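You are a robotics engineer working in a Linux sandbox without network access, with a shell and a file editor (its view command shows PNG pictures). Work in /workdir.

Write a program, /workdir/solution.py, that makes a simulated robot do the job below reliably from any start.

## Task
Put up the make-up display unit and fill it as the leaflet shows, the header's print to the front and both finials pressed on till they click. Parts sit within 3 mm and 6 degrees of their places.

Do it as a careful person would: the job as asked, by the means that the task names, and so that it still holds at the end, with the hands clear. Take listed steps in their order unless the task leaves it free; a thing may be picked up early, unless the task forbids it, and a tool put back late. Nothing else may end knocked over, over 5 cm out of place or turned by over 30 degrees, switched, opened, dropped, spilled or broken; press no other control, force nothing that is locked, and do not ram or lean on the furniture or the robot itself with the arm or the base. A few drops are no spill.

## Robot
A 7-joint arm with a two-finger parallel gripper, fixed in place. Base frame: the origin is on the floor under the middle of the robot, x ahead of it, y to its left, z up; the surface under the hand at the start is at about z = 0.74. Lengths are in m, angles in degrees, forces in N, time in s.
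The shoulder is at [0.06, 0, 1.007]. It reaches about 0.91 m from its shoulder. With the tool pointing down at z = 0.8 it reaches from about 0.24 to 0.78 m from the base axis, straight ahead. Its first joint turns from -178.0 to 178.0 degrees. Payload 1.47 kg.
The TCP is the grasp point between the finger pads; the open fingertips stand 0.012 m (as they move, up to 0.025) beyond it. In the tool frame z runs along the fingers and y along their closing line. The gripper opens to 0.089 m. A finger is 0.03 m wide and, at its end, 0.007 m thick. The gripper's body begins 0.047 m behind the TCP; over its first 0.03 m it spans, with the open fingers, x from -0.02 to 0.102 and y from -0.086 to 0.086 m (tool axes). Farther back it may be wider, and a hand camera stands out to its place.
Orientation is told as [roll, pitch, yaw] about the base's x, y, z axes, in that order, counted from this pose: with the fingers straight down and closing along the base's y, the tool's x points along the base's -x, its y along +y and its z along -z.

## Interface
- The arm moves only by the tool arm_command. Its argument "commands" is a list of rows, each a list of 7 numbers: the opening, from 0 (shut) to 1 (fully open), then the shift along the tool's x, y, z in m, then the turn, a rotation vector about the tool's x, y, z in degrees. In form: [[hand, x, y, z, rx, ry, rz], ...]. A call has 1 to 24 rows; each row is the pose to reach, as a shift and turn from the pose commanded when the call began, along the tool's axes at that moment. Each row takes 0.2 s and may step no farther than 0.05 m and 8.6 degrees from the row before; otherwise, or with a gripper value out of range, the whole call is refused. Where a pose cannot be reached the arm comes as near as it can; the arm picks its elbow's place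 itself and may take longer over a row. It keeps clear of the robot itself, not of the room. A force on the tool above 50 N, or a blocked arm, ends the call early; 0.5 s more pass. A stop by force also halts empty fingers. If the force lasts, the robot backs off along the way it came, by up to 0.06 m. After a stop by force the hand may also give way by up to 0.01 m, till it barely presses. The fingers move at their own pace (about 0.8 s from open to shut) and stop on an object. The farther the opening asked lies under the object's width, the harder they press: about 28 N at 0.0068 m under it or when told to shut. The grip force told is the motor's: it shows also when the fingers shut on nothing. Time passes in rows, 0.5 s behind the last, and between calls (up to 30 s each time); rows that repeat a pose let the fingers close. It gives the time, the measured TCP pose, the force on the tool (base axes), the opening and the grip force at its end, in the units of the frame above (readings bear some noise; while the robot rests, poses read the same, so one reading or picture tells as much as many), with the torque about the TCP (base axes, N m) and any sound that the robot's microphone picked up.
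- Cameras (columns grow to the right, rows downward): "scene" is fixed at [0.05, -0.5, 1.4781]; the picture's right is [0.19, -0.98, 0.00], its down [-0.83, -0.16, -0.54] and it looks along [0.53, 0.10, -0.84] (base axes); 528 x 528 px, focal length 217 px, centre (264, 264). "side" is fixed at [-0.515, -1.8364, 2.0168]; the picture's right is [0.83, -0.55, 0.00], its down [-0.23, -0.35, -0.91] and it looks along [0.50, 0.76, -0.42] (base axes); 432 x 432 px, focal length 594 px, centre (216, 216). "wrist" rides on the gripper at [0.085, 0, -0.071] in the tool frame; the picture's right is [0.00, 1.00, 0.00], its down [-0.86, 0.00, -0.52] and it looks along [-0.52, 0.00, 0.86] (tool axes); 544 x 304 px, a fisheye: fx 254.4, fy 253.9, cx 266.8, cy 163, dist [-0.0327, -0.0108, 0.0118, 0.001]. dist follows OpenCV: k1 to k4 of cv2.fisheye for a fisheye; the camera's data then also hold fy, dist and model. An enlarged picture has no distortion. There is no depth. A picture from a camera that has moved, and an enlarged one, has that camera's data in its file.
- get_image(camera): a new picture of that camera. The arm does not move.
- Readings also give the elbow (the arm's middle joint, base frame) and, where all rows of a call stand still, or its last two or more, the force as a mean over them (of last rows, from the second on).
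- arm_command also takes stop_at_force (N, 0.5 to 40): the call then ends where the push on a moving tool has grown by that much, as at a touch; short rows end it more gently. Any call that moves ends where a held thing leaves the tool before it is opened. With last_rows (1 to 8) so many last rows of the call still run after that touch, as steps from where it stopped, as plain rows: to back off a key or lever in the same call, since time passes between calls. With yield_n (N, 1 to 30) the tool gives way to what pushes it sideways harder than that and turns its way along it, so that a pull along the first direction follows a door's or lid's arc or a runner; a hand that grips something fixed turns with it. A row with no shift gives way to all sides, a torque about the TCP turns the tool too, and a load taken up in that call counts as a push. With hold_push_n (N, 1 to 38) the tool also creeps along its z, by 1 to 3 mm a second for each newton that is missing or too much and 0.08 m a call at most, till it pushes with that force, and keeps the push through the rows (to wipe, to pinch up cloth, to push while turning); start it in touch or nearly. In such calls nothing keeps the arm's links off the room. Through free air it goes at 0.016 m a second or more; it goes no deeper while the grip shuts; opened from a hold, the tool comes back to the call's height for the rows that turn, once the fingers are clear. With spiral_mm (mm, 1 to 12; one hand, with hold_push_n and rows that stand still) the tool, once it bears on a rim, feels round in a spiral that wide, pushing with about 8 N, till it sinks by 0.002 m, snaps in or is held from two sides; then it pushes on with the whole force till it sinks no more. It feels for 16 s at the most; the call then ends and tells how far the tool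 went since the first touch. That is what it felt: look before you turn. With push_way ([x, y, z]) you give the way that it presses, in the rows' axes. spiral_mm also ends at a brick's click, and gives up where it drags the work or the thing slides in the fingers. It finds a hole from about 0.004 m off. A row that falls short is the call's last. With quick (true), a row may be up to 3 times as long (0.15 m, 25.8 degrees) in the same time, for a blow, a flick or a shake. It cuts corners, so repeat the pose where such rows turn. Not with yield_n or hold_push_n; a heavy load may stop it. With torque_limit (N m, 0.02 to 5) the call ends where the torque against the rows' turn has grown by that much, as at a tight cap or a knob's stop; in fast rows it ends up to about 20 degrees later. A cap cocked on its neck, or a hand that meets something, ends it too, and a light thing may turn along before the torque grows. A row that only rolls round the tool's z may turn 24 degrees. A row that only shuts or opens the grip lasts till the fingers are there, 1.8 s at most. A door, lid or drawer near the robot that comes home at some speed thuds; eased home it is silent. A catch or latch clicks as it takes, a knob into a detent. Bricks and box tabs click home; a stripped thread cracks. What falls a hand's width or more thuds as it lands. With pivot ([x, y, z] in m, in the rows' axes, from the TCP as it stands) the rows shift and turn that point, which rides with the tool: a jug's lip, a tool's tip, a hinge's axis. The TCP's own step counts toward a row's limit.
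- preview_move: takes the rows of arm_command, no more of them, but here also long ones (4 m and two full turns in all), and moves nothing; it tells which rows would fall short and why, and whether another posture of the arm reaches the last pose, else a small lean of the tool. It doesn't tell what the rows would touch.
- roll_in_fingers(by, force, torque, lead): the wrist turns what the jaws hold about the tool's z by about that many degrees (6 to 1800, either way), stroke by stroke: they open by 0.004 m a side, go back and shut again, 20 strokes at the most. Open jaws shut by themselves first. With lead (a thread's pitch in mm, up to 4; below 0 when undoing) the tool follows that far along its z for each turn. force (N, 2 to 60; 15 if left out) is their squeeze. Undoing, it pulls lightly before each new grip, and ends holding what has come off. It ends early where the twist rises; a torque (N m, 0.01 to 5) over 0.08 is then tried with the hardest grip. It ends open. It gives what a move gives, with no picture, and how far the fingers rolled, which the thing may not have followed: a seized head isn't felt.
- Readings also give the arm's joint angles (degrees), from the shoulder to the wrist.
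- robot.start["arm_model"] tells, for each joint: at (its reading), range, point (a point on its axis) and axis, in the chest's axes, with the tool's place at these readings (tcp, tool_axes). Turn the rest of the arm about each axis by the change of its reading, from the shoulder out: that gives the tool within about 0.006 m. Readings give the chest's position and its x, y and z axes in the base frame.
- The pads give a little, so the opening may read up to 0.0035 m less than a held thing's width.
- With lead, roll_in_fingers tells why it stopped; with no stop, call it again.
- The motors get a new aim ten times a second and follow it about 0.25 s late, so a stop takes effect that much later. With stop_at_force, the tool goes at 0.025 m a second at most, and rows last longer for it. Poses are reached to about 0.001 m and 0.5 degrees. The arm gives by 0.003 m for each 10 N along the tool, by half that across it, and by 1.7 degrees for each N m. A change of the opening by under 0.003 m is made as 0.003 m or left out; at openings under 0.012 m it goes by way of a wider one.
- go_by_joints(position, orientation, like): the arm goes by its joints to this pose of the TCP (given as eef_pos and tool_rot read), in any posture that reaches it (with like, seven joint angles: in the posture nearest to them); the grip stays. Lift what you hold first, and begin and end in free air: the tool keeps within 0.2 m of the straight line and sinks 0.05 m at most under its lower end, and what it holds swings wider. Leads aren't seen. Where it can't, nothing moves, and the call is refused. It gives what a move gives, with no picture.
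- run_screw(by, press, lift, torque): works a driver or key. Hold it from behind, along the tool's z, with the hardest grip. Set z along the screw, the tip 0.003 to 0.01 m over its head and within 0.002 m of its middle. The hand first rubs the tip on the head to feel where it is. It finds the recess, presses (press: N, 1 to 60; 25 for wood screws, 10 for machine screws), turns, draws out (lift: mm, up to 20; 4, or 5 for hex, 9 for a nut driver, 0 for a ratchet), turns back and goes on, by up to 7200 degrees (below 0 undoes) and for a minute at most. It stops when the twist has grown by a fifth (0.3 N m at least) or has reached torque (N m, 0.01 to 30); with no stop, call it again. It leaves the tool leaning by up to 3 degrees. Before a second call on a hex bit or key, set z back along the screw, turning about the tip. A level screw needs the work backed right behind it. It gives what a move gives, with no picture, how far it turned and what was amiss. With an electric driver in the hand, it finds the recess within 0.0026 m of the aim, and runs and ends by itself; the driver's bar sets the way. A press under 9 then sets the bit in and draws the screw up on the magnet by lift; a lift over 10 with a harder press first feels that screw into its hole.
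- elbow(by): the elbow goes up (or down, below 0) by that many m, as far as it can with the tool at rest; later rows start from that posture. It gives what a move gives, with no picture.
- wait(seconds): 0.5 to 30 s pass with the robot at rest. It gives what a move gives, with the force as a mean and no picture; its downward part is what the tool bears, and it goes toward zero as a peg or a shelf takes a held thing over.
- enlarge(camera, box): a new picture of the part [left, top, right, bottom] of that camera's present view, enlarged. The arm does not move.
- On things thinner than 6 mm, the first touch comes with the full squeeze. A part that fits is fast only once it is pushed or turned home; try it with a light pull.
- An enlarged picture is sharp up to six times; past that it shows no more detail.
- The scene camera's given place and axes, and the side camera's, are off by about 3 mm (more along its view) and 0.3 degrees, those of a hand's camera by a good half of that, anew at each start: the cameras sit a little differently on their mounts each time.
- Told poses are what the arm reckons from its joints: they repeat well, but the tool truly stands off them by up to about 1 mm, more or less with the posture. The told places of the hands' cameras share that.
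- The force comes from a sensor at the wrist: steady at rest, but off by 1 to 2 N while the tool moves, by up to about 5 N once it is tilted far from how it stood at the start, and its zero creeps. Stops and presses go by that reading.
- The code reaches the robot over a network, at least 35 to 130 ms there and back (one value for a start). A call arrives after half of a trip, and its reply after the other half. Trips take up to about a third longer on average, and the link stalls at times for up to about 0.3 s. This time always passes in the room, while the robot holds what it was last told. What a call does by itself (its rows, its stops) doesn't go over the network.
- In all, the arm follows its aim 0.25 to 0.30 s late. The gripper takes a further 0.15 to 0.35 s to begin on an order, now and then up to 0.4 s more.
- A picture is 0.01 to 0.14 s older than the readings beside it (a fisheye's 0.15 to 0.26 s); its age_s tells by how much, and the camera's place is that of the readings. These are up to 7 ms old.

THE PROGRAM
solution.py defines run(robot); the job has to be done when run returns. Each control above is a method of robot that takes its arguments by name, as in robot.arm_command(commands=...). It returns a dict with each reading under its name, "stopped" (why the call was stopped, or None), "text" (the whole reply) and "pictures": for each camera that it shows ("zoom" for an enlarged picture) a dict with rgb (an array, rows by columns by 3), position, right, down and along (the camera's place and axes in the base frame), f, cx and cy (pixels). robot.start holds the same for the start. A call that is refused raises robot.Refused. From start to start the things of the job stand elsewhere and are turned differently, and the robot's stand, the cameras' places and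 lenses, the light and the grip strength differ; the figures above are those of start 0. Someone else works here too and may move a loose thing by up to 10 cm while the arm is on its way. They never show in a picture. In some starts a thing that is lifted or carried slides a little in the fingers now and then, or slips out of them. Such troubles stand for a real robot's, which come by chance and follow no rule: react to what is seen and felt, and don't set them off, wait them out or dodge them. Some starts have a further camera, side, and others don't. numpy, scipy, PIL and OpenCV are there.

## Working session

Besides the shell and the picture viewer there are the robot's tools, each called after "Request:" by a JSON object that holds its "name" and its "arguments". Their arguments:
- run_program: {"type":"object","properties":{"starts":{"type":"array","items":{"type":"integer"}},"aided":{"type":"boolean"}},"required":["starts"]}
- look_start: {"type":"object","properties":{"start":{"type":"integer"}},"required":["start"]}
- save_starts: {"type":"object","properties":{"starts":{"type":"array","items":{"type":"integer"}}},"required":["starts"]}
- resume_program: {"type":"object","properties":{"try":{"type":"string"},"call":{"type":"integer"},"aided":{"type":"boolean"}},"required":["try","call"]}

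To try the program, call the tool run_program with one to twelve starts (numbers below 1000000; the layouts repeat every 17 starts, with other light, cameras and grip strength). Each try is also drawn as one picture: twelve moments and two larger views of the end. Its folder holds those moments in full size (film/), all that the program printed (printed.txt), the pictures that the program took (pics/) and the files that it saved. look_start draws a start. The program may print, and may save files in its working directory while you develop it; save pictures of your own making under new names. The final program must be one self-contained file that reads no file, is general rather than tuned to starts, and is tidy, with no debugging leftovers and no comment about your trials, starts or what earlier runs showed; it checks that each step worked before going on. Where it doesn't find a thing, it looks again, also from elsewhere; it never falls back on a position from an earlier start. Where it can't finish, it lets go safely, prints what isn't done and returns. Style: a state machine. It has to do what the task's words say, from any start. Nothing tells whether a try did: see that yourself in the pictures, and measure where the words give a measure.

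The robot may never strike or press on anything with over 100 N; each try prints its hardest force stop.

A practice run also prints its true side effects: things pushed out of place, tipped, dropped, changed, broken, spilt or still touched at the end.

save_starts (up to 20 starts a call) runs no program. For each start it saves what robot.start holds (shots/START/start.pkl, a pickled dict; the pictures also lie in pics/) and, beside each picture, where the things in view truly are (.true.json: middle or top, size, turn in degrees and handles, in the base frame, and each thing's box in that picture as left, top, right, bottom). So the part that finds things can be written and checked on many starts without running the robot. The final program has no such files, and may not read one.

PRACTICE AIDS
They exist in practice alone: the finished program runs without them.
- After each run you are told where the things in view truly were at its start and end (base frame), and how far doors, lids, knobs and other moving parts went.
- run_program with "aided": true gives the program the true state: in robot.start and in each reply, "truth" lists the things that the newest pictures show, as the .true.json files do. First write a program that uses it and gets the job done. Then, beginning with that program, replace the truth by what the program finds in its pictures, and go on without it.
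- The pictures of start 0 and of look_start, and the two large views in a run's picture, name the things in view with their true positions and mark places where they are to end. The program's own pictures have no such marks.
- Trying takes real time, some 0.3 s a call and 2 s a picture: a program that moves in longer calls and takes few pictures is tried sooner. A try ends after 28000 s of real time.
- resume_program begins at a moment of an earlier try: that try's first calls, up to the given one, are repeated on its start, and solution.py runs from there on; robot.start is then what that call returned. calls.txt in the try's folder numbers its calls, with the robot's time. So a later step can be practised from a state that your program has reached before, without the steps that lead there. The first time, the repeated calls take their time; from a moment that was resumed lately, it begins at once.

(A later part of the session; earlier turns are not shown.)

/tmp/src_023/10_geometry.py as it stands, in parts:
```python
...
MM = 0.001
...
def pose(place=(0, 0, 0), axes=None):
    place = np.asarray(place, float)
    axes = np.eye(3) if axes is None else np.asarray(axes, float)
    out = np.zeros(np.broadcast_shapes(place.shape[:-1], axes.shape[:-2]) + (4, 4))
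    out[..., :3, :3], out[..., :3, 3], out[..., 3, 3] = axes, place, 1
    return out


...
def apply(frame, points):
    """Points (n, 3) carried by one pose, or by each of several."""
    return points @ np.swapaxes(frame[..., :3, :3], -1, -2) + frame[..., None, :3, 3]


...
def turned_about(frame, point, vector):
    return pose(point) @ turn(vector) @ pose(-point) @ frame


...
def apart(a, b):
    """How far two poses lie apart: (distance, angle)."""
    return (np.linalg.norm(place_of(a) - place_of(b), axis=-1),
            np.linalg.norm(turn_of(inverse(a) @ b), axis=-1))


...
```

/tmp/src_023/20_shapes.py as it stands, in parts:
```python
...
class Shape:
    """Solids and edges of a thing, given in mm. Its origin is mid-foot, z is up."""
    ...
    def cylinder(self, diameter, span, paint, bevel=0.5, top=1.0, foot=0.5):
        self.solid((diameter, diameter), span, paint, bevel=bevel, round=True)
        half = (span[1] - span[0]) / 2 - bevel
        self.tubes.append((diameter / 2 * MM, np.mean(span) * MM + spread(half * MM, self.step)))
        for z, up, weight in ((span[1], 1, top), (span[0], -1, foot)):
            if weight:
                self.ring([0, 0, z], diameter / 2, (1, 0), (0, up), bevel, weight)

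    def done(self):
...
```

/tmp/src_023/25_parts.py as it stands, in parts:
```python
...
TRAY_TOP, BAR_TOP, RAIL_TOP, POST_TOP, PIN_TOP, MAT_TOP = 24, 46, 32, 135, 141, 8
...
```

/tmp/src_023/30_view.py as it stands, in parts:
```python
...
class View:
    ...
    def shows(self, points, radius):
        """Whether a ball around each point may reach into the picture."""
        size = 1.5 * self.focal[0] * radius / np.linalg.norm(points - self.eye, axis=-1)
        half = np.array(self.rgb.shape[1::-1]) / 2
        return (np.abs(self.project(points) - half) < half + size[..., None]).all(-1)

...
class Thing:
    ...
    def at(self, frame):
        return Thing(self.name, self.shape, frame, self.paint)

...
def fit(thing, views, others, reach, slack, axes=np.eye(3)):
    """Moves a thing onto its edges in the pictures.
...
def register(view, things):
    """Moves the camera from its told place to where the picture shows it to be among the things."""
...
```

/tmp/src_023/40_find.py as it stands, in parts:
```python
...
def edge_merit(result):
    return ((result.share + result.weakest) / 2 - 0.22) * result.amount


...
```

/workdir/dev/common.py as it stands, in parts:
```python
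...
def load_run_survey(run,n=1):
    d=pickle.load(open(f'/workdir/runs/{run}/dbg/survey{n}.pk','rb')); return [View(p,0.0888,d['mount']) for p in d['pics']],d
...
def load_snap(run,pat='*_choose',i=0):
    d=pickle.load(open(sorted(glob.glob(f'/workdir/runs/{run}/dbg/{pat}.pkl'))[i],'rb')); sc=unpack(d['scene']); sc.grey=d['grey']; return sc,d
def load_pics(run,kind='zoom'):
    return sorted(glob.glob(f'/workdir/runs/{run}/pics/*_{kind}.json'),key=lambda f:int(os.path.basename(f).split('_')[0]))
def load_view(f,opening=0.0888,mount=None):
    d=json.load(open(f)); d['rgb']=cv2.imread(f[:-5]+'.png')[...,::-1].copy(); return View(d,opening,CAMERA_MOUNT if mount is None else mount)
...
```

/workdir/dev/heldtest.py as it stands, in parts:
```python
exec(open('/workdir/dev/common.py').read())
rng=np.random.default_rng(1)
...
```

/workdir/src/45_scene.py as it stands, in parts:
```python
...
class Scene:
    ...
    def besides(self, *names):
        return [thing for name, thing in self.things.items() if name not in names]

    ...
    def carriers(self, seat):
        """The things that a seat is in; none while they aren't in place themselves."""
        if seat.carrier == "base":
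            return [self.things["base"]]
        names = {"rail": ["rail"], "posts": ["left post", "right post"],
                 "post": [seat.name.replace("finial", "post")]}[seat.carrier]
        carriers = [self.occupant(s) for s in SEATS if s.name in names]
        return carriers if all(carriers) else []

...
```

View /workdir/v/a.png

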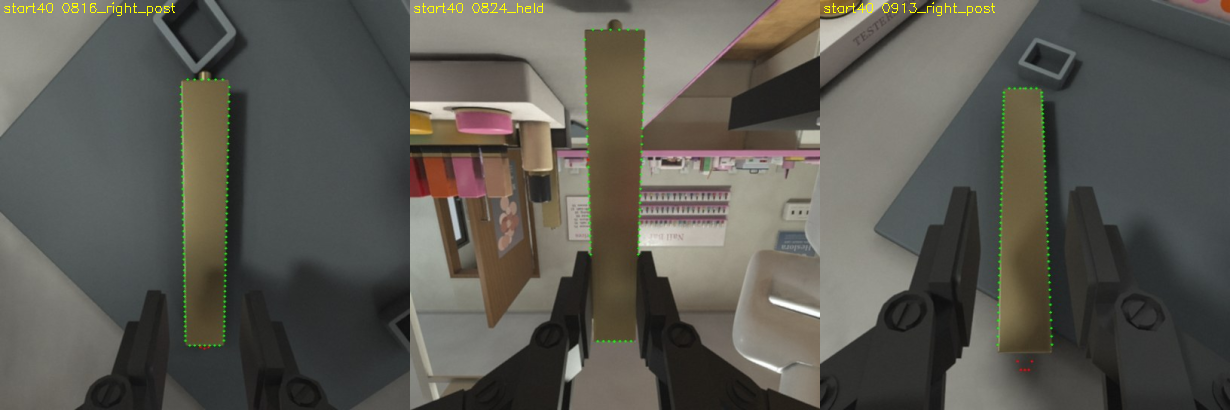

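```bash
cd /workdir; cat dev/heldtest.py | head -20; ls runs/024_start40/pics | head -8; cat > /tmp/p4.py <<'EOF'
exec(open('/workdir/dev/common.py').read())
PIN=Shape('pin',1.5,0); PIN.cylinder(6,(POST_TOP,PIN_TOP),'brass',bevel=1.2,foot=0); PIN.done()
def flip(t): return t.at(turned_about(t.pose,apply(t.pose,t.shape.solids[0].centre[None])[0],180*t.pose[:3,0]))
def pin(t,views,others):
    r=fit(Thing('pin',PIN,t.pose),views,others+[t],MM,(0.3,)*6); return '%.2f/%.0f'%(r.share,r.amount)
run='024_start40'
def cmpv(tag,t,views,others):
    a,b=(fit(x,views,others,0.002,(2,2,2,2,2,2)) for x in (t,flip(t)))
    print(tag,'merit wrong %.1f right %.1f'%(edge_merit(a),edge_merit(b)),'pin wrong',pin(a.thing,views,others),'right',pin(b.thing,views,others))
for n,pat in ((1,'0811'),(2,'0866'),(3,'0908')):
    views,d=load_run_survey(run,n); sc,d=load_snap(run,pat+'_choose'); t=sc.things['right post']; vs=[v for v in views if v.fisheye is None and v.shows(t.middle,0.07)]
    for v in vs: register(v,sc.besides('leaflet','right post'))
    cmpv('survey',t,vs,sc.besides(t.name))
zs=load_pics(run)
for pat in ('0774_drag','0816_grasp','0871_grasp','0913_grasp'):
    sc,d=load_snap(run,pat); t=sc.things['right post']
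    vs=[load_view(f,d['width'],d['mount']) for f in zs]; v=min(vs,key=lambda v:apart(v.tool,d['tool'])[0]); cmpv(pat,t,[v],sc.besides(t.name))
EOF
python3 /tmp/p4.py
```

```text
exec(open('/workdir/dev/common.py').read())
rng=np.random.default_rng(1)
def cases(run):
    fs=load_pics(run); eyes=np.array([json.load(open(f))['position'] for f in fs]); snaps=sorted(glob.glob(f'/workdir/runs/{run}/dbg/*.pkl'))
    for f in snaps:
        if f.endswith(('_align.pkl','_insert.pkl','_set_down.pkl')):
            d=pickle.load(open(f,'rb')); e=np.linalg.norm(eyes-place_of(d['tool']@CAMERA_MOUNT),axis=1)
            if e.min()<0.0004:
                n,k,P,paint=d['move']['thing']; v=load_view(fs[e.argmin()],d['width'],d['mount'])
                yield os.path.basename(f)[:-4],Thing(n,SHAPES[k],v.tool@inverse(d['grip']),paint),v,unpack(d['scene']).besides(n)
def diff(a,b,v):
    A,B=inverse(v.tool)@a.pose,inverse(v.tool)@b.pose; return (place_of(B)-place_of(A))[[0,2]]*1000,turn_of(B@inverse(A))[1]
for run in sys.argv[1:]:
    ok=n=0
    for name,t,v,o in cases(run):
        r=fit_held(t,v,o); 
        if r is None: print(run,name,t.name,'NONE'); continue
        d,a=diff(t,r.thing,v)
        if abs(d).max()>1.6 or abs(a)>1.2: print(run,name,t.name,'moved',d.round(1),'%.1f'%a,'%.2f %.2f %.0f'%r[1:])
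        if os.environ.get('P'):
1003_wrist.json
1003_wrist.png
1004_zoom.json
1004_zoom.png
1011_wrist.json
1011_wrist.png
1012_zoom.json
1012_zoom.png
survey merit wrong 197.2 right 207.8 pin wrong 0.12/24 right 0.36/46
survey merit wrong 180.5 right 165.0 pin wrong 0.03/19 right 0.45/25
survey merit wrong 132.6 right 99.3 pin wrong 0.06/20 right 0.27/55
0774_drag merit wrong 37.4 right 47.2 pin wrong 0.03/8 right 0.41/7
0816_grasp merit wrong 71.8 right 78.6 pin wrong 0.06/6 right 0.72/8
0871_grasp merit wrong 72.0 right 79.5 pin wrong 0.09/6 right 0.71/8
0913_grasp merit wrong 68.0 right 70.4 pin wrong 0.13/10 right 0.00/0
```

```bash
cd /workdir && ls && wc -l src/*.py && cat build.sh && ls dev && ls runs | tail -20
```

```text
__pycache__
build.sh
crop.py
dev
lg.sh
pics
runs
shots
solution.py
src
start0
sv
tr.sh
truth_all.txt
v
   101 src/10_geometry.py
   164 src/20_shapes.py
   134 src/25_parts.py
   261 src/30_view.py
   366 src/40_find.py
   302 src/45_scene.py
   194 src/50_reach.py
   262 src/55_plan.py
   149 src/60_arm.py
   505 src/70_job.py
  2438 total
#!/bin/sh
# usage: build.sh [extra dev files]
cd /workdir; cat src/*.py > solution.py; for f in "$@"; do printf '\n\n' >> solution.py; cat "$f" >> solution.py; done; python3 -m py_compile solution.py
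_resume.py
beta.py
cal4.py
cal5.py
calib.py
calib2.py
calib3.py
cmp.py
collect2.py
collect_closeups.py
collect_run.py
common.py
crops.py
det.py
det2.py
ed.py
ends.py
evi.py
fin.py
fincases.py
grid.py
heldtest.py
inject.py
lib0.py
lib1.py
mkresume.py
mos.py
mount0.pkl
oldsv.py
ortho.py
pics.py
plan.py
q3.py
rec.py
recal.py
show.py
simdrop.py
simplan.py
slips.py
stats.py
sview.py
sweep.py
trace.py
why.py
why2.py
021_start18
021_start19
021_start21
021_start22
021_start23
022_start11
022_start12
022_start14
022_start15
022_start19
022_start21
022_start23
023_start17
023_start27
023_start29
023_start31
023_start32
023_start36
023_start40
024_start40
```

```bash
cd /workdir && cat src/10_geometry.py src/20_shapes.py src/25_parts.py
```

```text
"""Puts up the make-up display unit and fills it as the leaflet shows.

Every thing on the table has a shape model. Things are found by colour in
several pictures of the wrist camera and placed exactly by fitting the model's
edges. Grasps and routes are planned against those models, and a state machine
takes the parts through the leaflet's steps, checking each one by eye.
"""
from collections import Counter, namedtuple
from copy import copy
from enum import Enum, auto
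from functools import cached_property, lru_cache
from itertools import product

import cv2
import numpy as np
from scipy import ndimage
from scipy.spatial.transform import Rotation

# ------------------------------------------------------------------ geometry
# Poses are 4 x 4 matrices, lengths are in m, angles in degrees.

MM = 0.001
X, Y, Z = np.eye(3)


def unit(v):
    v = np.asarray(v, float)
    return v / np.maximum(np.linalg.norm(v, axis=-1, keepdims=True), 1e-12)


def dot(a, b):
    return np.sum(a * b, axis=-1)


def pose(place=(0, 0, 0), axes=None):
    place = np.asarray(place, float)
    axes = np.eye(3) if axes is None else np.asarray(axes, float)
    out = np.zeros(np.broadcast_shapes(place.shape[:-1], axes.shape[:-2]) + (4, 4))
    out[..., :3, :3], out[..., :3, 3], out[..., 3, 3] = axes, place, 1
    return out


def turn(vector):
    """The pose that turns by a rotation vector."""
    return pose(axes=Rotation.from_rotvec(vector, degrees=True).as_matrix())


def turn_of(frame):
    return Rotation.from_matrix(frame[..., :3, :3]).as_rotvec(degrees=True)


def inverse(frame):
    axes = np.swapaxes(frame[..., :3, :3], -1, -2)
    return pose(-np.einsum("...ij,...j->...i", axes, frame[..., :3, 3]), axes)


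def apply(frame, points):
    """Points (n, 3) carried by one pose, or by each of several."""
    return points @ np.swapaxes(frame[..., :3, :3], -1, -2) + frame[..., None, :3, 3]


def place_of(frame):
    return frame[..., :3, 3]


def shifted(frame, by):
    return pose(by) @ frame


def turned_about(frame, point, vector):
    return pose(point) @ turn(vector) @ pose(-point) @ frame


def heading(angle):
    angle = np.radians(angle)
    return np.stack([np.cos(angle), np.sin(angle), 0 * angle], axis=-1)


def bearing(v):
    return np.degrees(np.arctan2(v[..., 1], v[..., 0]))


def angle_between(a, b):
    return np.degrees(np.arccos(np.clip(dot(unit(a), unit(b)), -1, 1)))


def swing(a, b):
    """The shortest turn that takes direction a to direction b."""
    return unit(np.cross(a, b)) * angle_between(a, b)[..., None]


def apart(a, b):
    """How far two poses lie apart: (distance, angle)."""
    return (np.linalg.norm(place_of(a) - place_of(b), axis=-1),
            np.linalg.norm(turn_of(inverse(a) @ b), axis=-1))


def spread(half, step):
    """Evenly spread values inside -half..half, about one step apart."""
    count = max(1, int(round(2 * half / step + 0.01)))
    return ((np.arange(count) + 0.5) / count * 2 - 1) * half


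# -------------------------------------------------------------------- shapes

Solid = namedtuple("Solid", "centre half round bevel paint")
Skin = namedtuple("Skin", "points normals paints")
OWN = "own"  # stands for the paint that tells one thing of a kind from the others


def corners(solid):
    flat = heading(np.arange(0, 360, 30))[:, :2] if solid.round else [[1, 1], [1, -1], [-1, -1], [-1, 1]]
    return solid.centre + solid.half * np.vstack([np.c_[flat, np.full(len(flat), z)] for z in (-1, 1)])


class Shape:
    """Solids and edges of a thing, given in mm. Its origin is mid-foot, z is up."""

    def __init__(self, kind, step, symmetry):
        self.kind, self.step = kind, step * MM
        self.symmetry = symmetry  # equal turns about z; 0 for a round thing
        self.solids, self.tubes, self._edges = [], [], []

    def _edge(self, points, tangents, first, second, bevel, weight):
        """Edge points with the normals of the two faces that meet there."""
        self._edges.append(np.hstack([
            np.broadcast_to(a, (len(points), np.shape(a)[-1]))
            for a in (points, tangents, first, second, [bevel * MM], [weight])]))

    def line(self, middle, tangent, half, first, second, bevel=0.0, weight=1.0):
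        points = np.multiply(middle, MM) + spread(half * MM, self.step)[:, None] * tangent
        self._edge(points, tangent, first, second, bevel, weight)

    def ring(self, centre, radius, first, second, bevel=0.0, weight=1.0):
        """A level circle; the faces' normals are given as (outward, upward)."""
        out = heading(spread(180, np.degrees(self.step / (abs(radius) * MM))))
        self._edge((np.array(centre) + radius * out) * MM, np.cross(Z, out),
                   unit(first[0] * out + first[1] * Z), unit(second[0] * out + second[1] * Z),
                   bevel, weight)

    def frame(self, centre, size, first, second, bevel=0.0, weight=1.0, corner=1.5):
        """A level rectangle; the faces' normals are given as (outward, upward)."""
        for i, along in ((0, Y), (1, X)):
            for out in (np.eye(3)[i], -np.eye(3)[i]):
                self.line(np.array(centre) + out * size[i] / 2, along, size[1 - i] / 2 - corner,
                          unit(first[0] * out + first[1] * Z), unit(second[0] * out + second[1] * Z),
                          bevel, weight)

    def solid(self, size, span, paint=None, at=(0, 0), bevel=0.0, round=False):
        self.solids.append(Solid(np.array([*at, np.mean(span)]) * MM,
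                                 np.array([*size, span[1] - span[0]]) * MM / 2,
                                 round, bevel * MM, paint))

    def box(self, size, span, paint, at=(0, 0), bevel=0.5, corner=None, top=1.0, foot=0.5):
        corner = bevel if corner is None else corner
        self.solid(size, span, paint, at, corner)
        for sx in (-1, 1):
            for sy in (-1, 1):
                self.line([at[0] + sx * size[0] / 2, at[1] + sy * size[1] / 2, np.mean(span)], Z,
                          (span[1] - span[0]) / 2 - bevel - 0.5, sx * X, sy * Y, corner)
        for z, up, weight in ((span[1], 1, top), (span[0], -1, foot)):
            if weight:
                self.frame([*at, z], size, (1, 0), (0, up), bevel, weight, corner + 1)

    def cylinder(self, diameter, span, paint, bevel=0.5, top=1.0, foot=0.5):
        self.solid((diameter, diameter), span, paint, bevel=bevel, round=True)
        half = (span[1] - span[0]) / 2 - bevel
        self.tubes.append((diameter / 2 * MM, np.mean(span) * MM + spread(half * MM, self.step)))
        for z, up, weight in ((span[1], 1, top), (span[0], -1, foot)):
            if weight:
                self.ring([0, 0, z], diameter / 2, (1, 0), (0, up), bevel, weight)

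    def done(self):
        self.edges = np.vstack(self._edges) if self._edges else np.zeros((0, 14))
        self.centres = np.array([s.centre for s in self.solids])
        self.halves = np.array([s.half for s in self.solids])
        self.rounds = np.array([s.round for s in self.solids])
        self.bevels = np.array([s.bevel for s in self.solids])
        low, high = (self.centres - self.halves).min(0), (self.centres + self.halves).max(0)
        self.middle, self.radius = (low + high) / 2, np.linalg.norm(high - low) / 2
        self.height = high[2]
        self.corners = np.vstack([corners(s) for s in self.solids])
        self.skin = self._skin() if self._edges else None
        return self

    def _skin(self):
        """Patches of the surface: their middles, normals and paints.

        The normals' lengths go with the areas, so that a view sums them to about 1.
        """
        rng, parts = np.random.default_rng(0), []
        step = max(self.radius / 10, 5.5 * MM)
        for s in self.solids:
            ticks = [spread(h, step) for h in s.half]
            for i in (2,) if s.round else range(3):
                for sign in (-1, 1):
                    grid = np.stack(np.meshgrid(*ticks[:i], sign * s.half[i], *ticks[i + 1:]), -1).reshape(-1, 3)
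                    grid += rng.uniform(-1, 1, grid.shape) * s.half / [len(t) for t in ticks] * (np.arange(3) != i)
                    area = 4 * np.prod(s.half) / s.half[i] / len(grid)
                    grid = grid[np.hypot(*grid.T[:2]) < s.half[0]] if s.round else grid
                    parts.append((s.centre + grid, np.tile(sign * area * np.eye(3)[i], (len(grid), 1)), s.paint))
            for z in ticks[2] if s.round else ():
                out = heading(spread(180, 36) + rng.uniform(0, 36))
                area = 4 * np.pi * s.half[0] * s.half[2] / len(out) / len(ticks[2])
                parts.append((s.centre + s.half[0] * out + z * Z, area * out, s.paint))
        points, normals = (np.vstack([p[i] for p in parts]) for i in (0, 1))
        paints = np.array([p[2] or "" for p in parts for _ in p[0]])
        bare = self.distance(points + unit(normals) * 0.3 * MM) > 0
        return Skin(points[bare], 4 * normals[bare] / np.linalg.norm(normals[bare], axis=1).sum(), paints[bare])

    def outline(self, eye):
        """Edge points as seen from eye (own axes): points, tangents, weights."""
        points, tangents, first, second = np.split(self.edges[:, :12], 4, axis=1)
        bevel, weight = self.edges[:, 12:13], self.edges[:, 13]
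        sight = unit(eye - points)
        facing = np.stack([dot(first, sight), dot(second, sight)])
        crease = facing.min(0) > 0
        diagonal = unit(first + second)
        across = unit(np.cross(tangents, sight))
        across *= np.sign(dot(across, diagonal))[:, None]
        points = points + bevel * (np.where(crease[:, None], diagonal, across) - first - second)
        sharpness = 1 - dot(first, second)
        weight = weight * (facing.max(0) > 0.08)
        weight *= np.where(crease & (sharpness > 0.01), (facing.min(0) > 0.15) * sharpness / (2 + 2 * bevel[:, 0] / MM), 1)
        parts = [(points, tangents, weight)]
        for radius, heights in self.tubes:
            off = np.hypot(*eye[:2])
            for side in (-1, 1):
                out = heading(bearing(eye) + side * np.degrees(np.arccos(radius / max(off, radius))))
                parts.append((radius * out + heights[:, None] * Z, np.tile(Z, (len(heights), 1)),
                              np.full(len(heights), float(off > 0.15 * abs(eye[2])))))
        return [np.concatenate(column) for column in zip(*parts)]

    def first_hit(self, start, way, grow=0.0):
        """At what multiple of its way each ray (own axes) meets the shape; inf if it doesn't."""
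        start, way = np.broadcast_arrays(start - self.centres[:, None], way + 1e-9)
        half = self.halves[:, None] + grow
        a, b = (-half - start) / way, (half - start) / way
        enter, leave = np.minimum(a, b), np.maximum(a, b)
        if self.rounds.any():
            k = self.rounds
            start, way = start[k][..., :2], way[k][..., :2]
            mid = -dot(start, way) / dot(way, way)
            nearest = start + mid[..., None] * way
            room = (half[k][..., 0] ** 2 - dot(nearest, nearest)) / dot(way, way)
            reach = np.where(room > 0, np.sqrt(np.abs(room)), -1.0)
            enter[k, :, :2], leave[k, :, :2] = (mid - reach)[..., None], (mid + reach)[..., None]
        enter, leave = enter.max(-1), leave.min(-1)
        return np.where((enter < leave) & (leave > 0), enter, np.inf).min(0)

    def blocks(self, eye, points, grow):
        """Which points (own axes) this shape hides from the eye."""
        return self.first_hit(eye, points - eye, grow) < 1

    def distance(self, points):
        """Distance of points (own axes) from the shape; below 0 inside it."""
        best = np.full(points.shape[:-1], np.inf, points.dtype)
        for s in self.solids:
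            d = np.abs(points - s.centre.astype(points.dtype))
            if s.round:
                d = np.stack([np.hypot(d[..., 0], d[..., 1]), d[..., 2]], -1)
            d -= (s.half[1:] if s.round else s.half).astype(points.dtype)
            outside = np.maximum(d, 0)
            best = np.minimum(best, np.sqrt(dot(outside, outside)) + np.minimum(d.max(-1), 0))
        return best


# ------------------------------------------------ the unit and what goes with it
# On the base, x runs from left to right as seen from the front, y to the back.

TABLE_Z = 0.74
TRAY_TOP, BAR_TOP, RAIL_TOP, POST_TOP, PIN_TOP, MAT_TOP = 24, 46, 32, 135, 141, 8
RAIL_SLOT = (0, -4)
POCKETS = [(x, 0) for x in (-70, -42, -14, 14, 42, 70)]
BOTTLE_WELLS = [(-110, -4), (110, -4)]
POT_WELLS = [(x, -64) for x in (-90, -30, 30, 90)]
SOCKETS = [(-105, 68), (105, 68)]
POST_HOLDERS, HEADER_STAND = [(-100, 25), (100, 25)], (0, 97)  # on one of the mats
OUT, IN, UP = (1, 0), (-1, 0), (0, 1)


def base_shape():
    s = Shape("base", 6, 1)
    s.box((266, 50), (0, BAR_TOP), "black", at=(0, 70), bevel=0.7, corner=3)
    s.box((266, 140), (0, TRAY_TOP), "white", at=(0, -25), corner=5)
    for wells, radius in ((POT_WELLS, 19.3), (BOTTLE_WELLS, 15.3)):
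        for well in wells:
            s.ring([*well, TRAY_TOP], radius, IN, UP)
    s.frame([*RAIL_SLOT, TRAY_TOP], (176.6, 36.6), IN, UP)
    for socket in SOCKETS:
        s.frame([*socket, BAR_TOP], (23.4, 19.4), IN, UP)
    return s.done()


def rail_shape():
    s = Shape("rail", 4, 2)
    s.box((174.8, 35), (0, RAIL_TOP), "brass", bevel=0.6, corner=1.5)
    for pocket in POCKETS:
        s.frame([*pocket, RAIL_TOP], (20.7, 20.7), IN, UP)
    return s.done()


def lipstick_shape():
    s = Shape("lipstick", 3, 4)
    s.box((19, 19), (34, 74), OWN, bevel=1.5, foot=0)
    s.box((18.5, 18.5), (0, 34), "black", bevel=0.6, top=0)
    for z in (31, 35):
        s.frame([0, 0, z], (18.8, 18.8), OUT, OUT, weight=0.5, corner=2)
    return s.done()


def bottle_shape():
    s = Shape("bottle", 3, 0)
    s.cylinder(29, (0, 57.7), OWN, bevel=4.7, foot=0)
    s.ring([0, 0, 0], 14.5, OUT, (0, -1), 2, 0.5)
    s.cylinder(22.6, (57.7, 88), "black", bevel=2.3, foot=0)
    s.ring([0, 0, 60.6], 11.3, OUT, OUT, weight=0.5)
    return s.done()


def pot_shape():
    s = Shape("pot", 3, 0)
    s.cylinder(37, (12, 25), OWN, bevel=1.4, foot=0)
    s.cylinder(36.7, (0, 12), "black", bevel=1, top=0)
    s.ring([0, 0, 12], 18.4, OUT, OUT, weight=0.5)
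    return s.done()


def post_shape():
    s = Shape("post", 3, 2)
    s.solid((22, 18), (0, POST_TOP), "brass")
    s.frame([0, 0, 0], (22, 18), OUT, (0, -1), 0.5, 0.5)
    for sx in (-1, 1):
        for sy in (-1, 1):
            s.line([sx * 11, sy * 9, POST_TOP / 2], Z, 66, sx * X, sy * Y, 0.5)
            s.line([sx * 11, sy * 2.7, 87], Z, 46, sx * X, -sy * Y, 0.3, 0.5)
            s.line([sx * 11, sy * 5.9, POST_TOP], Y, 2.4, sx * X, Z, 0.4, 2)
            s.line([sx * 8, sy * 2.7, POST_TOP], X, 2.4, -sy * Y, Z, 0.3, 2)
        s.line([0, sx * 9, POST_TOP], X, 10, sx * Y, Z, 0.4, 2)
        s.line([sx * 5, 0, POST_TOP], Y, 2.4, sx * X, Z, 0.3)
    s.cylinder(6, (POST_TOP, PIN_TOP), None, bevel=1.2, foot=0)
    return s.done()


def header_shape():
    """The print is on the face that looks along -y."""
    s = Shape("header", 4, 1)
    s.box((197.6, 4), (0, 100), "card", bevel=0.3)
    return s.done()


def finial_shape():
    s = Shape("finial", 2, 0)
    s.cylinder(24.7, (0, 14.3), "spot", bevel=0.3, top=0, foot=0.8)
    s.solid((16, 16), (14.3, 20.5), "spot", round=True)
    s.ring([0, 0, 14.3], 12.35, OUT, (0.75, 0.66))
    s.ring([0, 0, 19], 8.2, (0.75, 0.66), (0.25, 1), weight=0.8)
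    return s.done()


def mat_shape(with_holders):
    """One of the two mats carries the holders of the posts and the header."""
    s = Shape("mat", 10, 1 if with_holders else 2)
    s.box((270, 230), (0, MAT_TOP), "mat", bevel=1, corner=2)
    if with_holders:
        s.solid((207, 15), (MAT_TOP, 30), at=HEADER_STAND)
        for holder in POST_HOLDERS:
            s.solid((31, 27), (MAT_TOP, 18), at=holder)
    return s.done()


def leaflet_shape():
    s = Shape("leaflet", 12, 1)
    s.box((420, 1), (0, 297), "print", bevel=0)
    return s.done()


SHAPES = {s.kind: s for s in (base_shape(), rail_shape(), lipstick_shape(), bottle_shape(), pot_shape(),
                              post_shape(), header_shape(), finial_shape(), mat_shape(False),
                              leaflet_shape())}
HOLDER_MAT = mat_shape(True)

# The leaflet's steps. A seat gives the part, what carries it, where its mouth is and how deep it goes.
Seat = namedtuple("Seat", "name step kind paint carrier mouth depth")


def seats(step, kind, paints, carrier, places, top, depth):
    sides = ("left", "right") if len(places) == 2 else ("",) * len(places)
    return [Seat(f"{paint or side} {kind}".strip(), step, kind, paint, carrier, np.array([*place, top]) * MM,
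                 depth * MM) for paint, side, place in zip(paints, sides, places)]


SEATS = (seats(2, "rail", [None], "base", [RAIL_SLOT], TRAY_TOP, 11)
         + seats(3, "lipstick", ["beige", "pink", "orange", "red", "purple", "brown"], "rail", POCKETS, RAIL_TOP, 24)
         + seats(4, "bottle", ["light", "dark"], "base", BOTTLE_WELLS, TRAY_TOP, 11)
         + seats(5, "pot", ["pink", "gold", "teal", "purple"], "base", POT_WELLS, TRAY_TOP, 11)
         + seats(6, "post", [None] * 2, "base", SOCKETS, BAR_TOP, 33)
         + seats(7, "header", [None], "posts", [(0, 0)], POST_TOP, 102)
         + seats(8, "finial", [None] * 2, "post", [(0, 0)] * 2, PIN_TOP, PIN_TOP - POST_TOP))
```

```bash
cd /workdir && cat src/30_view.py
```

```text
# ------------------------------------------------------- the hand and its eye

FULL_OPENING = 0.089
CAMERA_MOUNT = pose([0.0851, 0.0006, -0.0704],
                    np.column_stack([Y, unit([-0.856, 0, -0.517]), unit([-0.517, 0, 0.856])]))


def fingertip(opening):
    """How far the fingertips stand beyond the TCP at this opening."""
    return np.sqrt(0.056 ** 2 - (opening / 2 - 0.0085) ** 2) - 0.031


def hand_shape(opening, with_camera=True):
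    hand = Shape("hand", 5, 1)
    h, t = opening / 2 / MM, fingertip(opening) / MM

    def block(x, y, z):
        hand.solid((x[1] - x[0], abs(y[1] - y[0])), z, at=(np.mean(x), np.mean(y)))

    for s in (-1, 1):
        block((-15.5, 15.5), (s * h, s * (h + 7.3)), (t - 40, t - 2))
        block((-13.5, 13.5), (s * h, s * (h + 7.3)), (t - 10, t))
        block((-9, 9), (s * (h + 7), s * (h + 13.5)), (t - 42, t - 8))
        block((-14.5, 14.5), (s * (h + 2), s * (h + 18)), (-60, t - 39))
        block((-10, 10), (s * (h + 10), s * (h + 32)), (-70, t - 47))
        block((-8, 8), (s * (h + 20), s * min(h + 51, 87)), (-80, t - 60))
    block((-24, 31), (-52, 52), (-65, -47))
    if with_camera:
        block((-31, 34), (-52, 52), (-100, -65))
        block((-40, 40), (-50, 50), (-300, -100))
        block((-53, -30), (-18, 18), (-122, -82))
        block((73, 109), (-17, 17), (-98, -64))
        block((35, 85), (-10, 10), (-122, -85))
    return hand.done()


class View:
    """A picture of the wrist camera, with the tool's pose when it was taken."""

    def __init__(self, picture, opening, mount):
        self.rgb = picture["rgb"]
        self.focal = np.array([picture["f"], picture.get("fy", picture["f"])])
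        self.centre = np.array([picture["cx"], picture["cy"]]) - 0.5
        self.fisheye = [float(k) for k in picture["dist"]] if picture.get("model") == "fisheye" else None
        axes = np.column_stack([picture["right"], picture["down"], picture["along"]])
        self.tool = pose(picture["position"], Rotation.from_matrix(axes).as_matrix()) @ inverse(CAMERA_MOUNT)
        self.mount_at(mount)
        self.hand = hand_shape(opening, with_camera=False)

    @cached_property
    def shade(self):
        return cv2.GaussianBlur(np.log(self.rgb.astype(np.float32) + 40), (0, 0), 0.7)

    @property
    def grid(self):
        """The column and row of each pixel."""
        return np.moveaxis(np.indices(self.rgb.shape[:2], np.float32)[::-1], 0, -1)

    def mount_at(self, mount):
        self.camera = self.told = self.tool @ mount

    @property
    def eye(self):
        return place_of(self.camera)

    def project(self, points):
        p = (points - self.eye.astype(points.dtype)) @ self.camera[:3, :3].astype(points.dtype)
        if self.fisheye is None:
            scale = 1 / np.maximum(p[..., 2], 1e-4)
        else:
            r = np.hypot(p[..., 0], p[..., 1]) + 1e-9
            a = np.arctan2(r, p[..., 2])
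            scale = a * self._bend(np.minimum(a, 1.5) ** 2) / r
        return self.centre.astype(p.dtype) + self.focal.astype(p.dtype) * p[..., :2] * scale[..., None]

    def _bend(self, square):
        k = self.fisheye
        return 1 + square * (k[0] + square * (k[1] + square * (k[2] + square * k[3])))

    def rays(self, pixels):
        p = (pixels - self.centre) / self.focal
        if self.fisheye is None:
            ahead = np.ones(p.shape[:-1])
        else:
            bent = a = np.linalg.norm(p, axis=-1) + 1e-9
            for _ in range(6):
                a = bent / self._bend(a ** 2)
            ahead = bent / np.tan(a)
        return unit(np.concatenate([p, ahead[..., None]], -1)) @ self.camera[:3, :3].T

    def inside(self, pixels, border=3):
        ok = ((pixels > border) & (pixels < np.array(self.rgb.shape[1::-1]) - 1 - border)).all(-1)
        if self.fisheye is not None:
            ok &= np.linalg.norm(pixels - self.centre, axis=-1) < self.focal[0]
        return ok

    def shows(self, points, radius):
        """Whether a ball around each point may reach into the picture."""
        size = 1.5 * self.focal[0] * radius / np.linalg.norm(points - self.eye, axis=-1)
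        half = np.array(self.rgb.shape[1::-1]) / 2
        return (np.abs(self.project(points) - half) < half + size[..., None]).all(-1)

    def hidden(self, points, things, grow=0.0):
        """Which points the hand or one of the things hides."""
        out = np.zeros(len(points), bool)
        if not len(points):
            return out
        way = unit(points - self.eye)
        for shape, frame, margin in [(self.hand, self.tool, 1.5 * MM)] + [
                (t.shape, t.pose, grow) for t in things]:
            to = apply(frame, shape.middle[None])[0] - self.eye
            near = ~out & (dot(to, to) - np.maximum(way @ to, 0) ** 2 < (shape.radius + 0.003) ** 2)
            if near.any():
                back = inverse(frame)
                out[near] = shape.blocks(apply(back, self.eye[None])[0], apply(back, points[near]), margin)
        return out

    def sample(self, image, pixels):
        flat = pixels.reshape(-1, 2).astype(np.float32)
        rows = -(-len(flat) // 1024)
        grid = np.resize(flat, (rows, 1024, 2))
        values = cv2.remap(image, grid, None, cv2.INTER_LINEAR, borderMode=cv2.BORDER_REPLICATE)
        return values.reshape(rows * 1024, -1)[:len(flat)].reshape(pixels.shape[:-1] + image.shape[2:])


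class Thing:
    def __init__(self, name, shape, frame, paint=None):
        self.name, self.shape, self.pose, self.paint = name, shape, frame, paint

    def at(self, frame):
        return Thing(self.name, self.shape, frame, self.paint)

    @property
    def middle(self):
        return apply(self.pose, self.shape.middle[None])[0]

    @property
    def kind(self):
        return self.shape.kind

    @property
    def corners(self):
        return apply(self.pose, self.shape.corners)

    @property
    def tilt(self):
        return float(angle_between(self.pose[:3, 2], Z))


# -------------------------------------------------------------- edge fitting

Match = namedtuple("Match", "index points normals offsets strength weight pixel")
# The share of a thing's visible edges that was found, the same in the worst direction, and their amount.
Fit = namedtuple("Fit", "thing share weakest amount")


def visible_outline(view, thing, others):
    """Indices of the thing's outline points that this view shows."""
    points, _, weight = thing.shape.outline(apply(inverse(thing.pose), view.eye[None])[0])
    world = apply(thing.pose, points)
    index = np.flatnonzero((weight > 0) & view.inside(view.project(world)))
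    lifted = world[index] + unit(view.eye - world[index]) * 2.5 * MM
    keep = ~view.hidden(lifted, others)
    back = inverse(thing.pose)
    keep &= ~thing.shape.blocks(apply(back, view.eye[None])[0], apply(back, lifted),
                                -0.3 * MM - 0.3 * thing.shape.bevels[:, None, None])
    return index[keep]


def match_edges(view, thing, index, reach):
    """Looks across each outline point for the picture's edge, up to reach away.

    Each match says that the point has to move by its offset along its normal.
    """
    points, tangents, weight = thing.shape.outline(apply(inverse(thing.pose), view.eye[None])[0])
    points, tangents = apply(thing.pose, points[index]), tangents[index] @ thing.pose[:3, :3].T
    normals = unit(np.cross(tangents, points - view.eye))
    here = view.project(points)
    along = view.project(points + tangents * MM) - here
    across = unit(along)[:, ::-1] * [1, -1]
    gain = dot(view.project(points + normals * MM) - here, across) / MM
    across, gain = across * np.sign(gain)[:, None], np.maximum(np.abs(gain), 1.0)
    stride = np.maximum(reach * gain / 10, 0.5)
    steps = np.arange(-12, 13)
    slide = np.array([-1, 0, 1]) * min(thing.shape.step / 3, 1.5 * MM) / MM
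    pixels = (here[:, None, None] + (stride[:, None] * steps)[..., None, None] * across[:, None, None]
              + slide[:, None] * along[:, None, None])
    profile = view.sample(view.shade, pixels).mean(2)
    change = np.linalg.norm(profile[:, 2:] - profile[:, :-2], axis=-1) / np.minimum(stride, 1.5)[:, None]
    before, middle, after = change[:, :-2], change[:, 1:-1], change[:, 2:]
    away = steps[2:-2] * stride[:, None] / np.maximum(reach * gain, 1.5)[:, None]
    merit = (middle >= before) * (middle >= after) * middle / (middle + 0.3) * np.exp(-1.2 * away ** 2)
    best = merit.argmax(1)
    rows = np.arange(len(best))
    a, b, c = before[rows, best], middle[rows, best], after[rows, best]
    shift = steps[2:-2][best] + np.clip(0.5 * (a - c) / np.minimum(a - 2 * b + c, -1e-6), -0.5, 0.5)
    strength = (merit[rows, best] > 0) * b ** 2 / (b ** 2 + 0.09 ** 2)
    return Match(index, points, normals, shift * stride / gain, strength, weight[index], 1 / gain)


def match_weights(match, scale):
    scale = np.maximum(scale, 0.7 * match.pixel)
    return (match.weight * match.strength / (1 + (match.offsets / scale) ** 2) ** 2
            / ((0.3 * MM) ** 2 + (0.6 * match.pixel) ** 2))


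def nudged(frame, step, about):
    """The pose after a shift step[:3] and a turn step[3:] (radians) about a point."""
    return shifted(turned_about(frame, about, np.degrees(step[3:])), step[:3])


def edge_equations(match, about, scale):
    """Rows and weights of the least-squares step for a shift and a turn."""
    rows = np.hstack([match.normals, np.cross(match.points - about, match.normals)])
    return rows, match_weights(match, scale) * min(1.0, 30 / max(match.weight.sum(), 1))


def fit(thing, views, others, reach, slack, axes=np.eye(3)):
    """Moves a thing onto its edges in the pictures.

    slack holds how far its present pose may be off, along (mm) and about
    (degrees) the given axes.
    """
    start = thing
    frame = np.kron(np.eye(2), axes)
    prior = frame @ np.diag(1 / np.r_[np.multiply(slack[:3], MM), np.radians(slack[3:])] ** 2) @ frame.T
    reaches = [r for r in reach * 0.7 ** np.arange(8) if r > MM] + [MM, MM]
    for count, reach in enumerate(reaches):
        if count % 3 == 0:
            shown = [(view, visible_outline(view, thing, others)) for view in views]
        matches = [match_edges(view, thing, index, reach) for view, index in shown if len(index) > 3]
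        if not matches:
            return Fit(start, 0.0, 0.0, 0.0)
        drift = np.r_[thing.middle - start.middle, np.radians(turn_of(thing.pose @ inverse(start.pose)))]
        left, right = prior.copy(), -prior @ drift
        for match in matches:
            rows, weights = edge_equations(match, thing.middle, reach / 2)
            left += rows.T @ (rows * weights[:, None])
            right += rows.T @ (weights * match.offsets)
        thing = thing.at(nudged(thing.pose, np.linalg.solve(left, right), thing.middle))
    _, _, normals, offsets, strength, weight, pixel = (np.concatenate(column) for column in zip(*matches))
    found = weight * strength / (1 + (offsets / np.maximum(0.5 * MM, 0.6 * pixel)) ** 4)
    share = found.sum() / (weight.sum() + 3)
    borne, shown = ((normals.T * w) @ normals + 3 * part * np.eye(3) for w, part in ((found, share), (weight, 1)))
    return Fit(thing, share, np.linalg.eigvals(np.linalg.solve(shown, borne)).real.min(), weight.sum())


def register(view, things):
    """Moves the camera from its told place to where the picture shows it to be among the things."""
    prior = 1 / np.r_[[MM] * 3, np.radians([0.15] * 3)] ** 2
    shown = [(t, visible_outline(view, t, [other for other in things if other is not t])) for t in things]
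    for reach in 0.004 * 0.7 ** np.arange(5):
        drift = np.r_[view.eye - place_of(view.told), np.radians(turn_of(view.camera @ inverse(view.told)))]
        left, right = np.diag(prior), -prior * drift
        for match in (match_edges(view, thing, index, reach) for thing, index in shown if len(index) > 3):
            rows, weights = edge_equations(match, view.eye, reach / 2)
            left += rows.T @ (rows * weights[:, None])
            right -= rows.T @ (weights * match.offsets)
        view.camera = nudged(view.camera, np.linalg.solve(left, right), view.eye)
```

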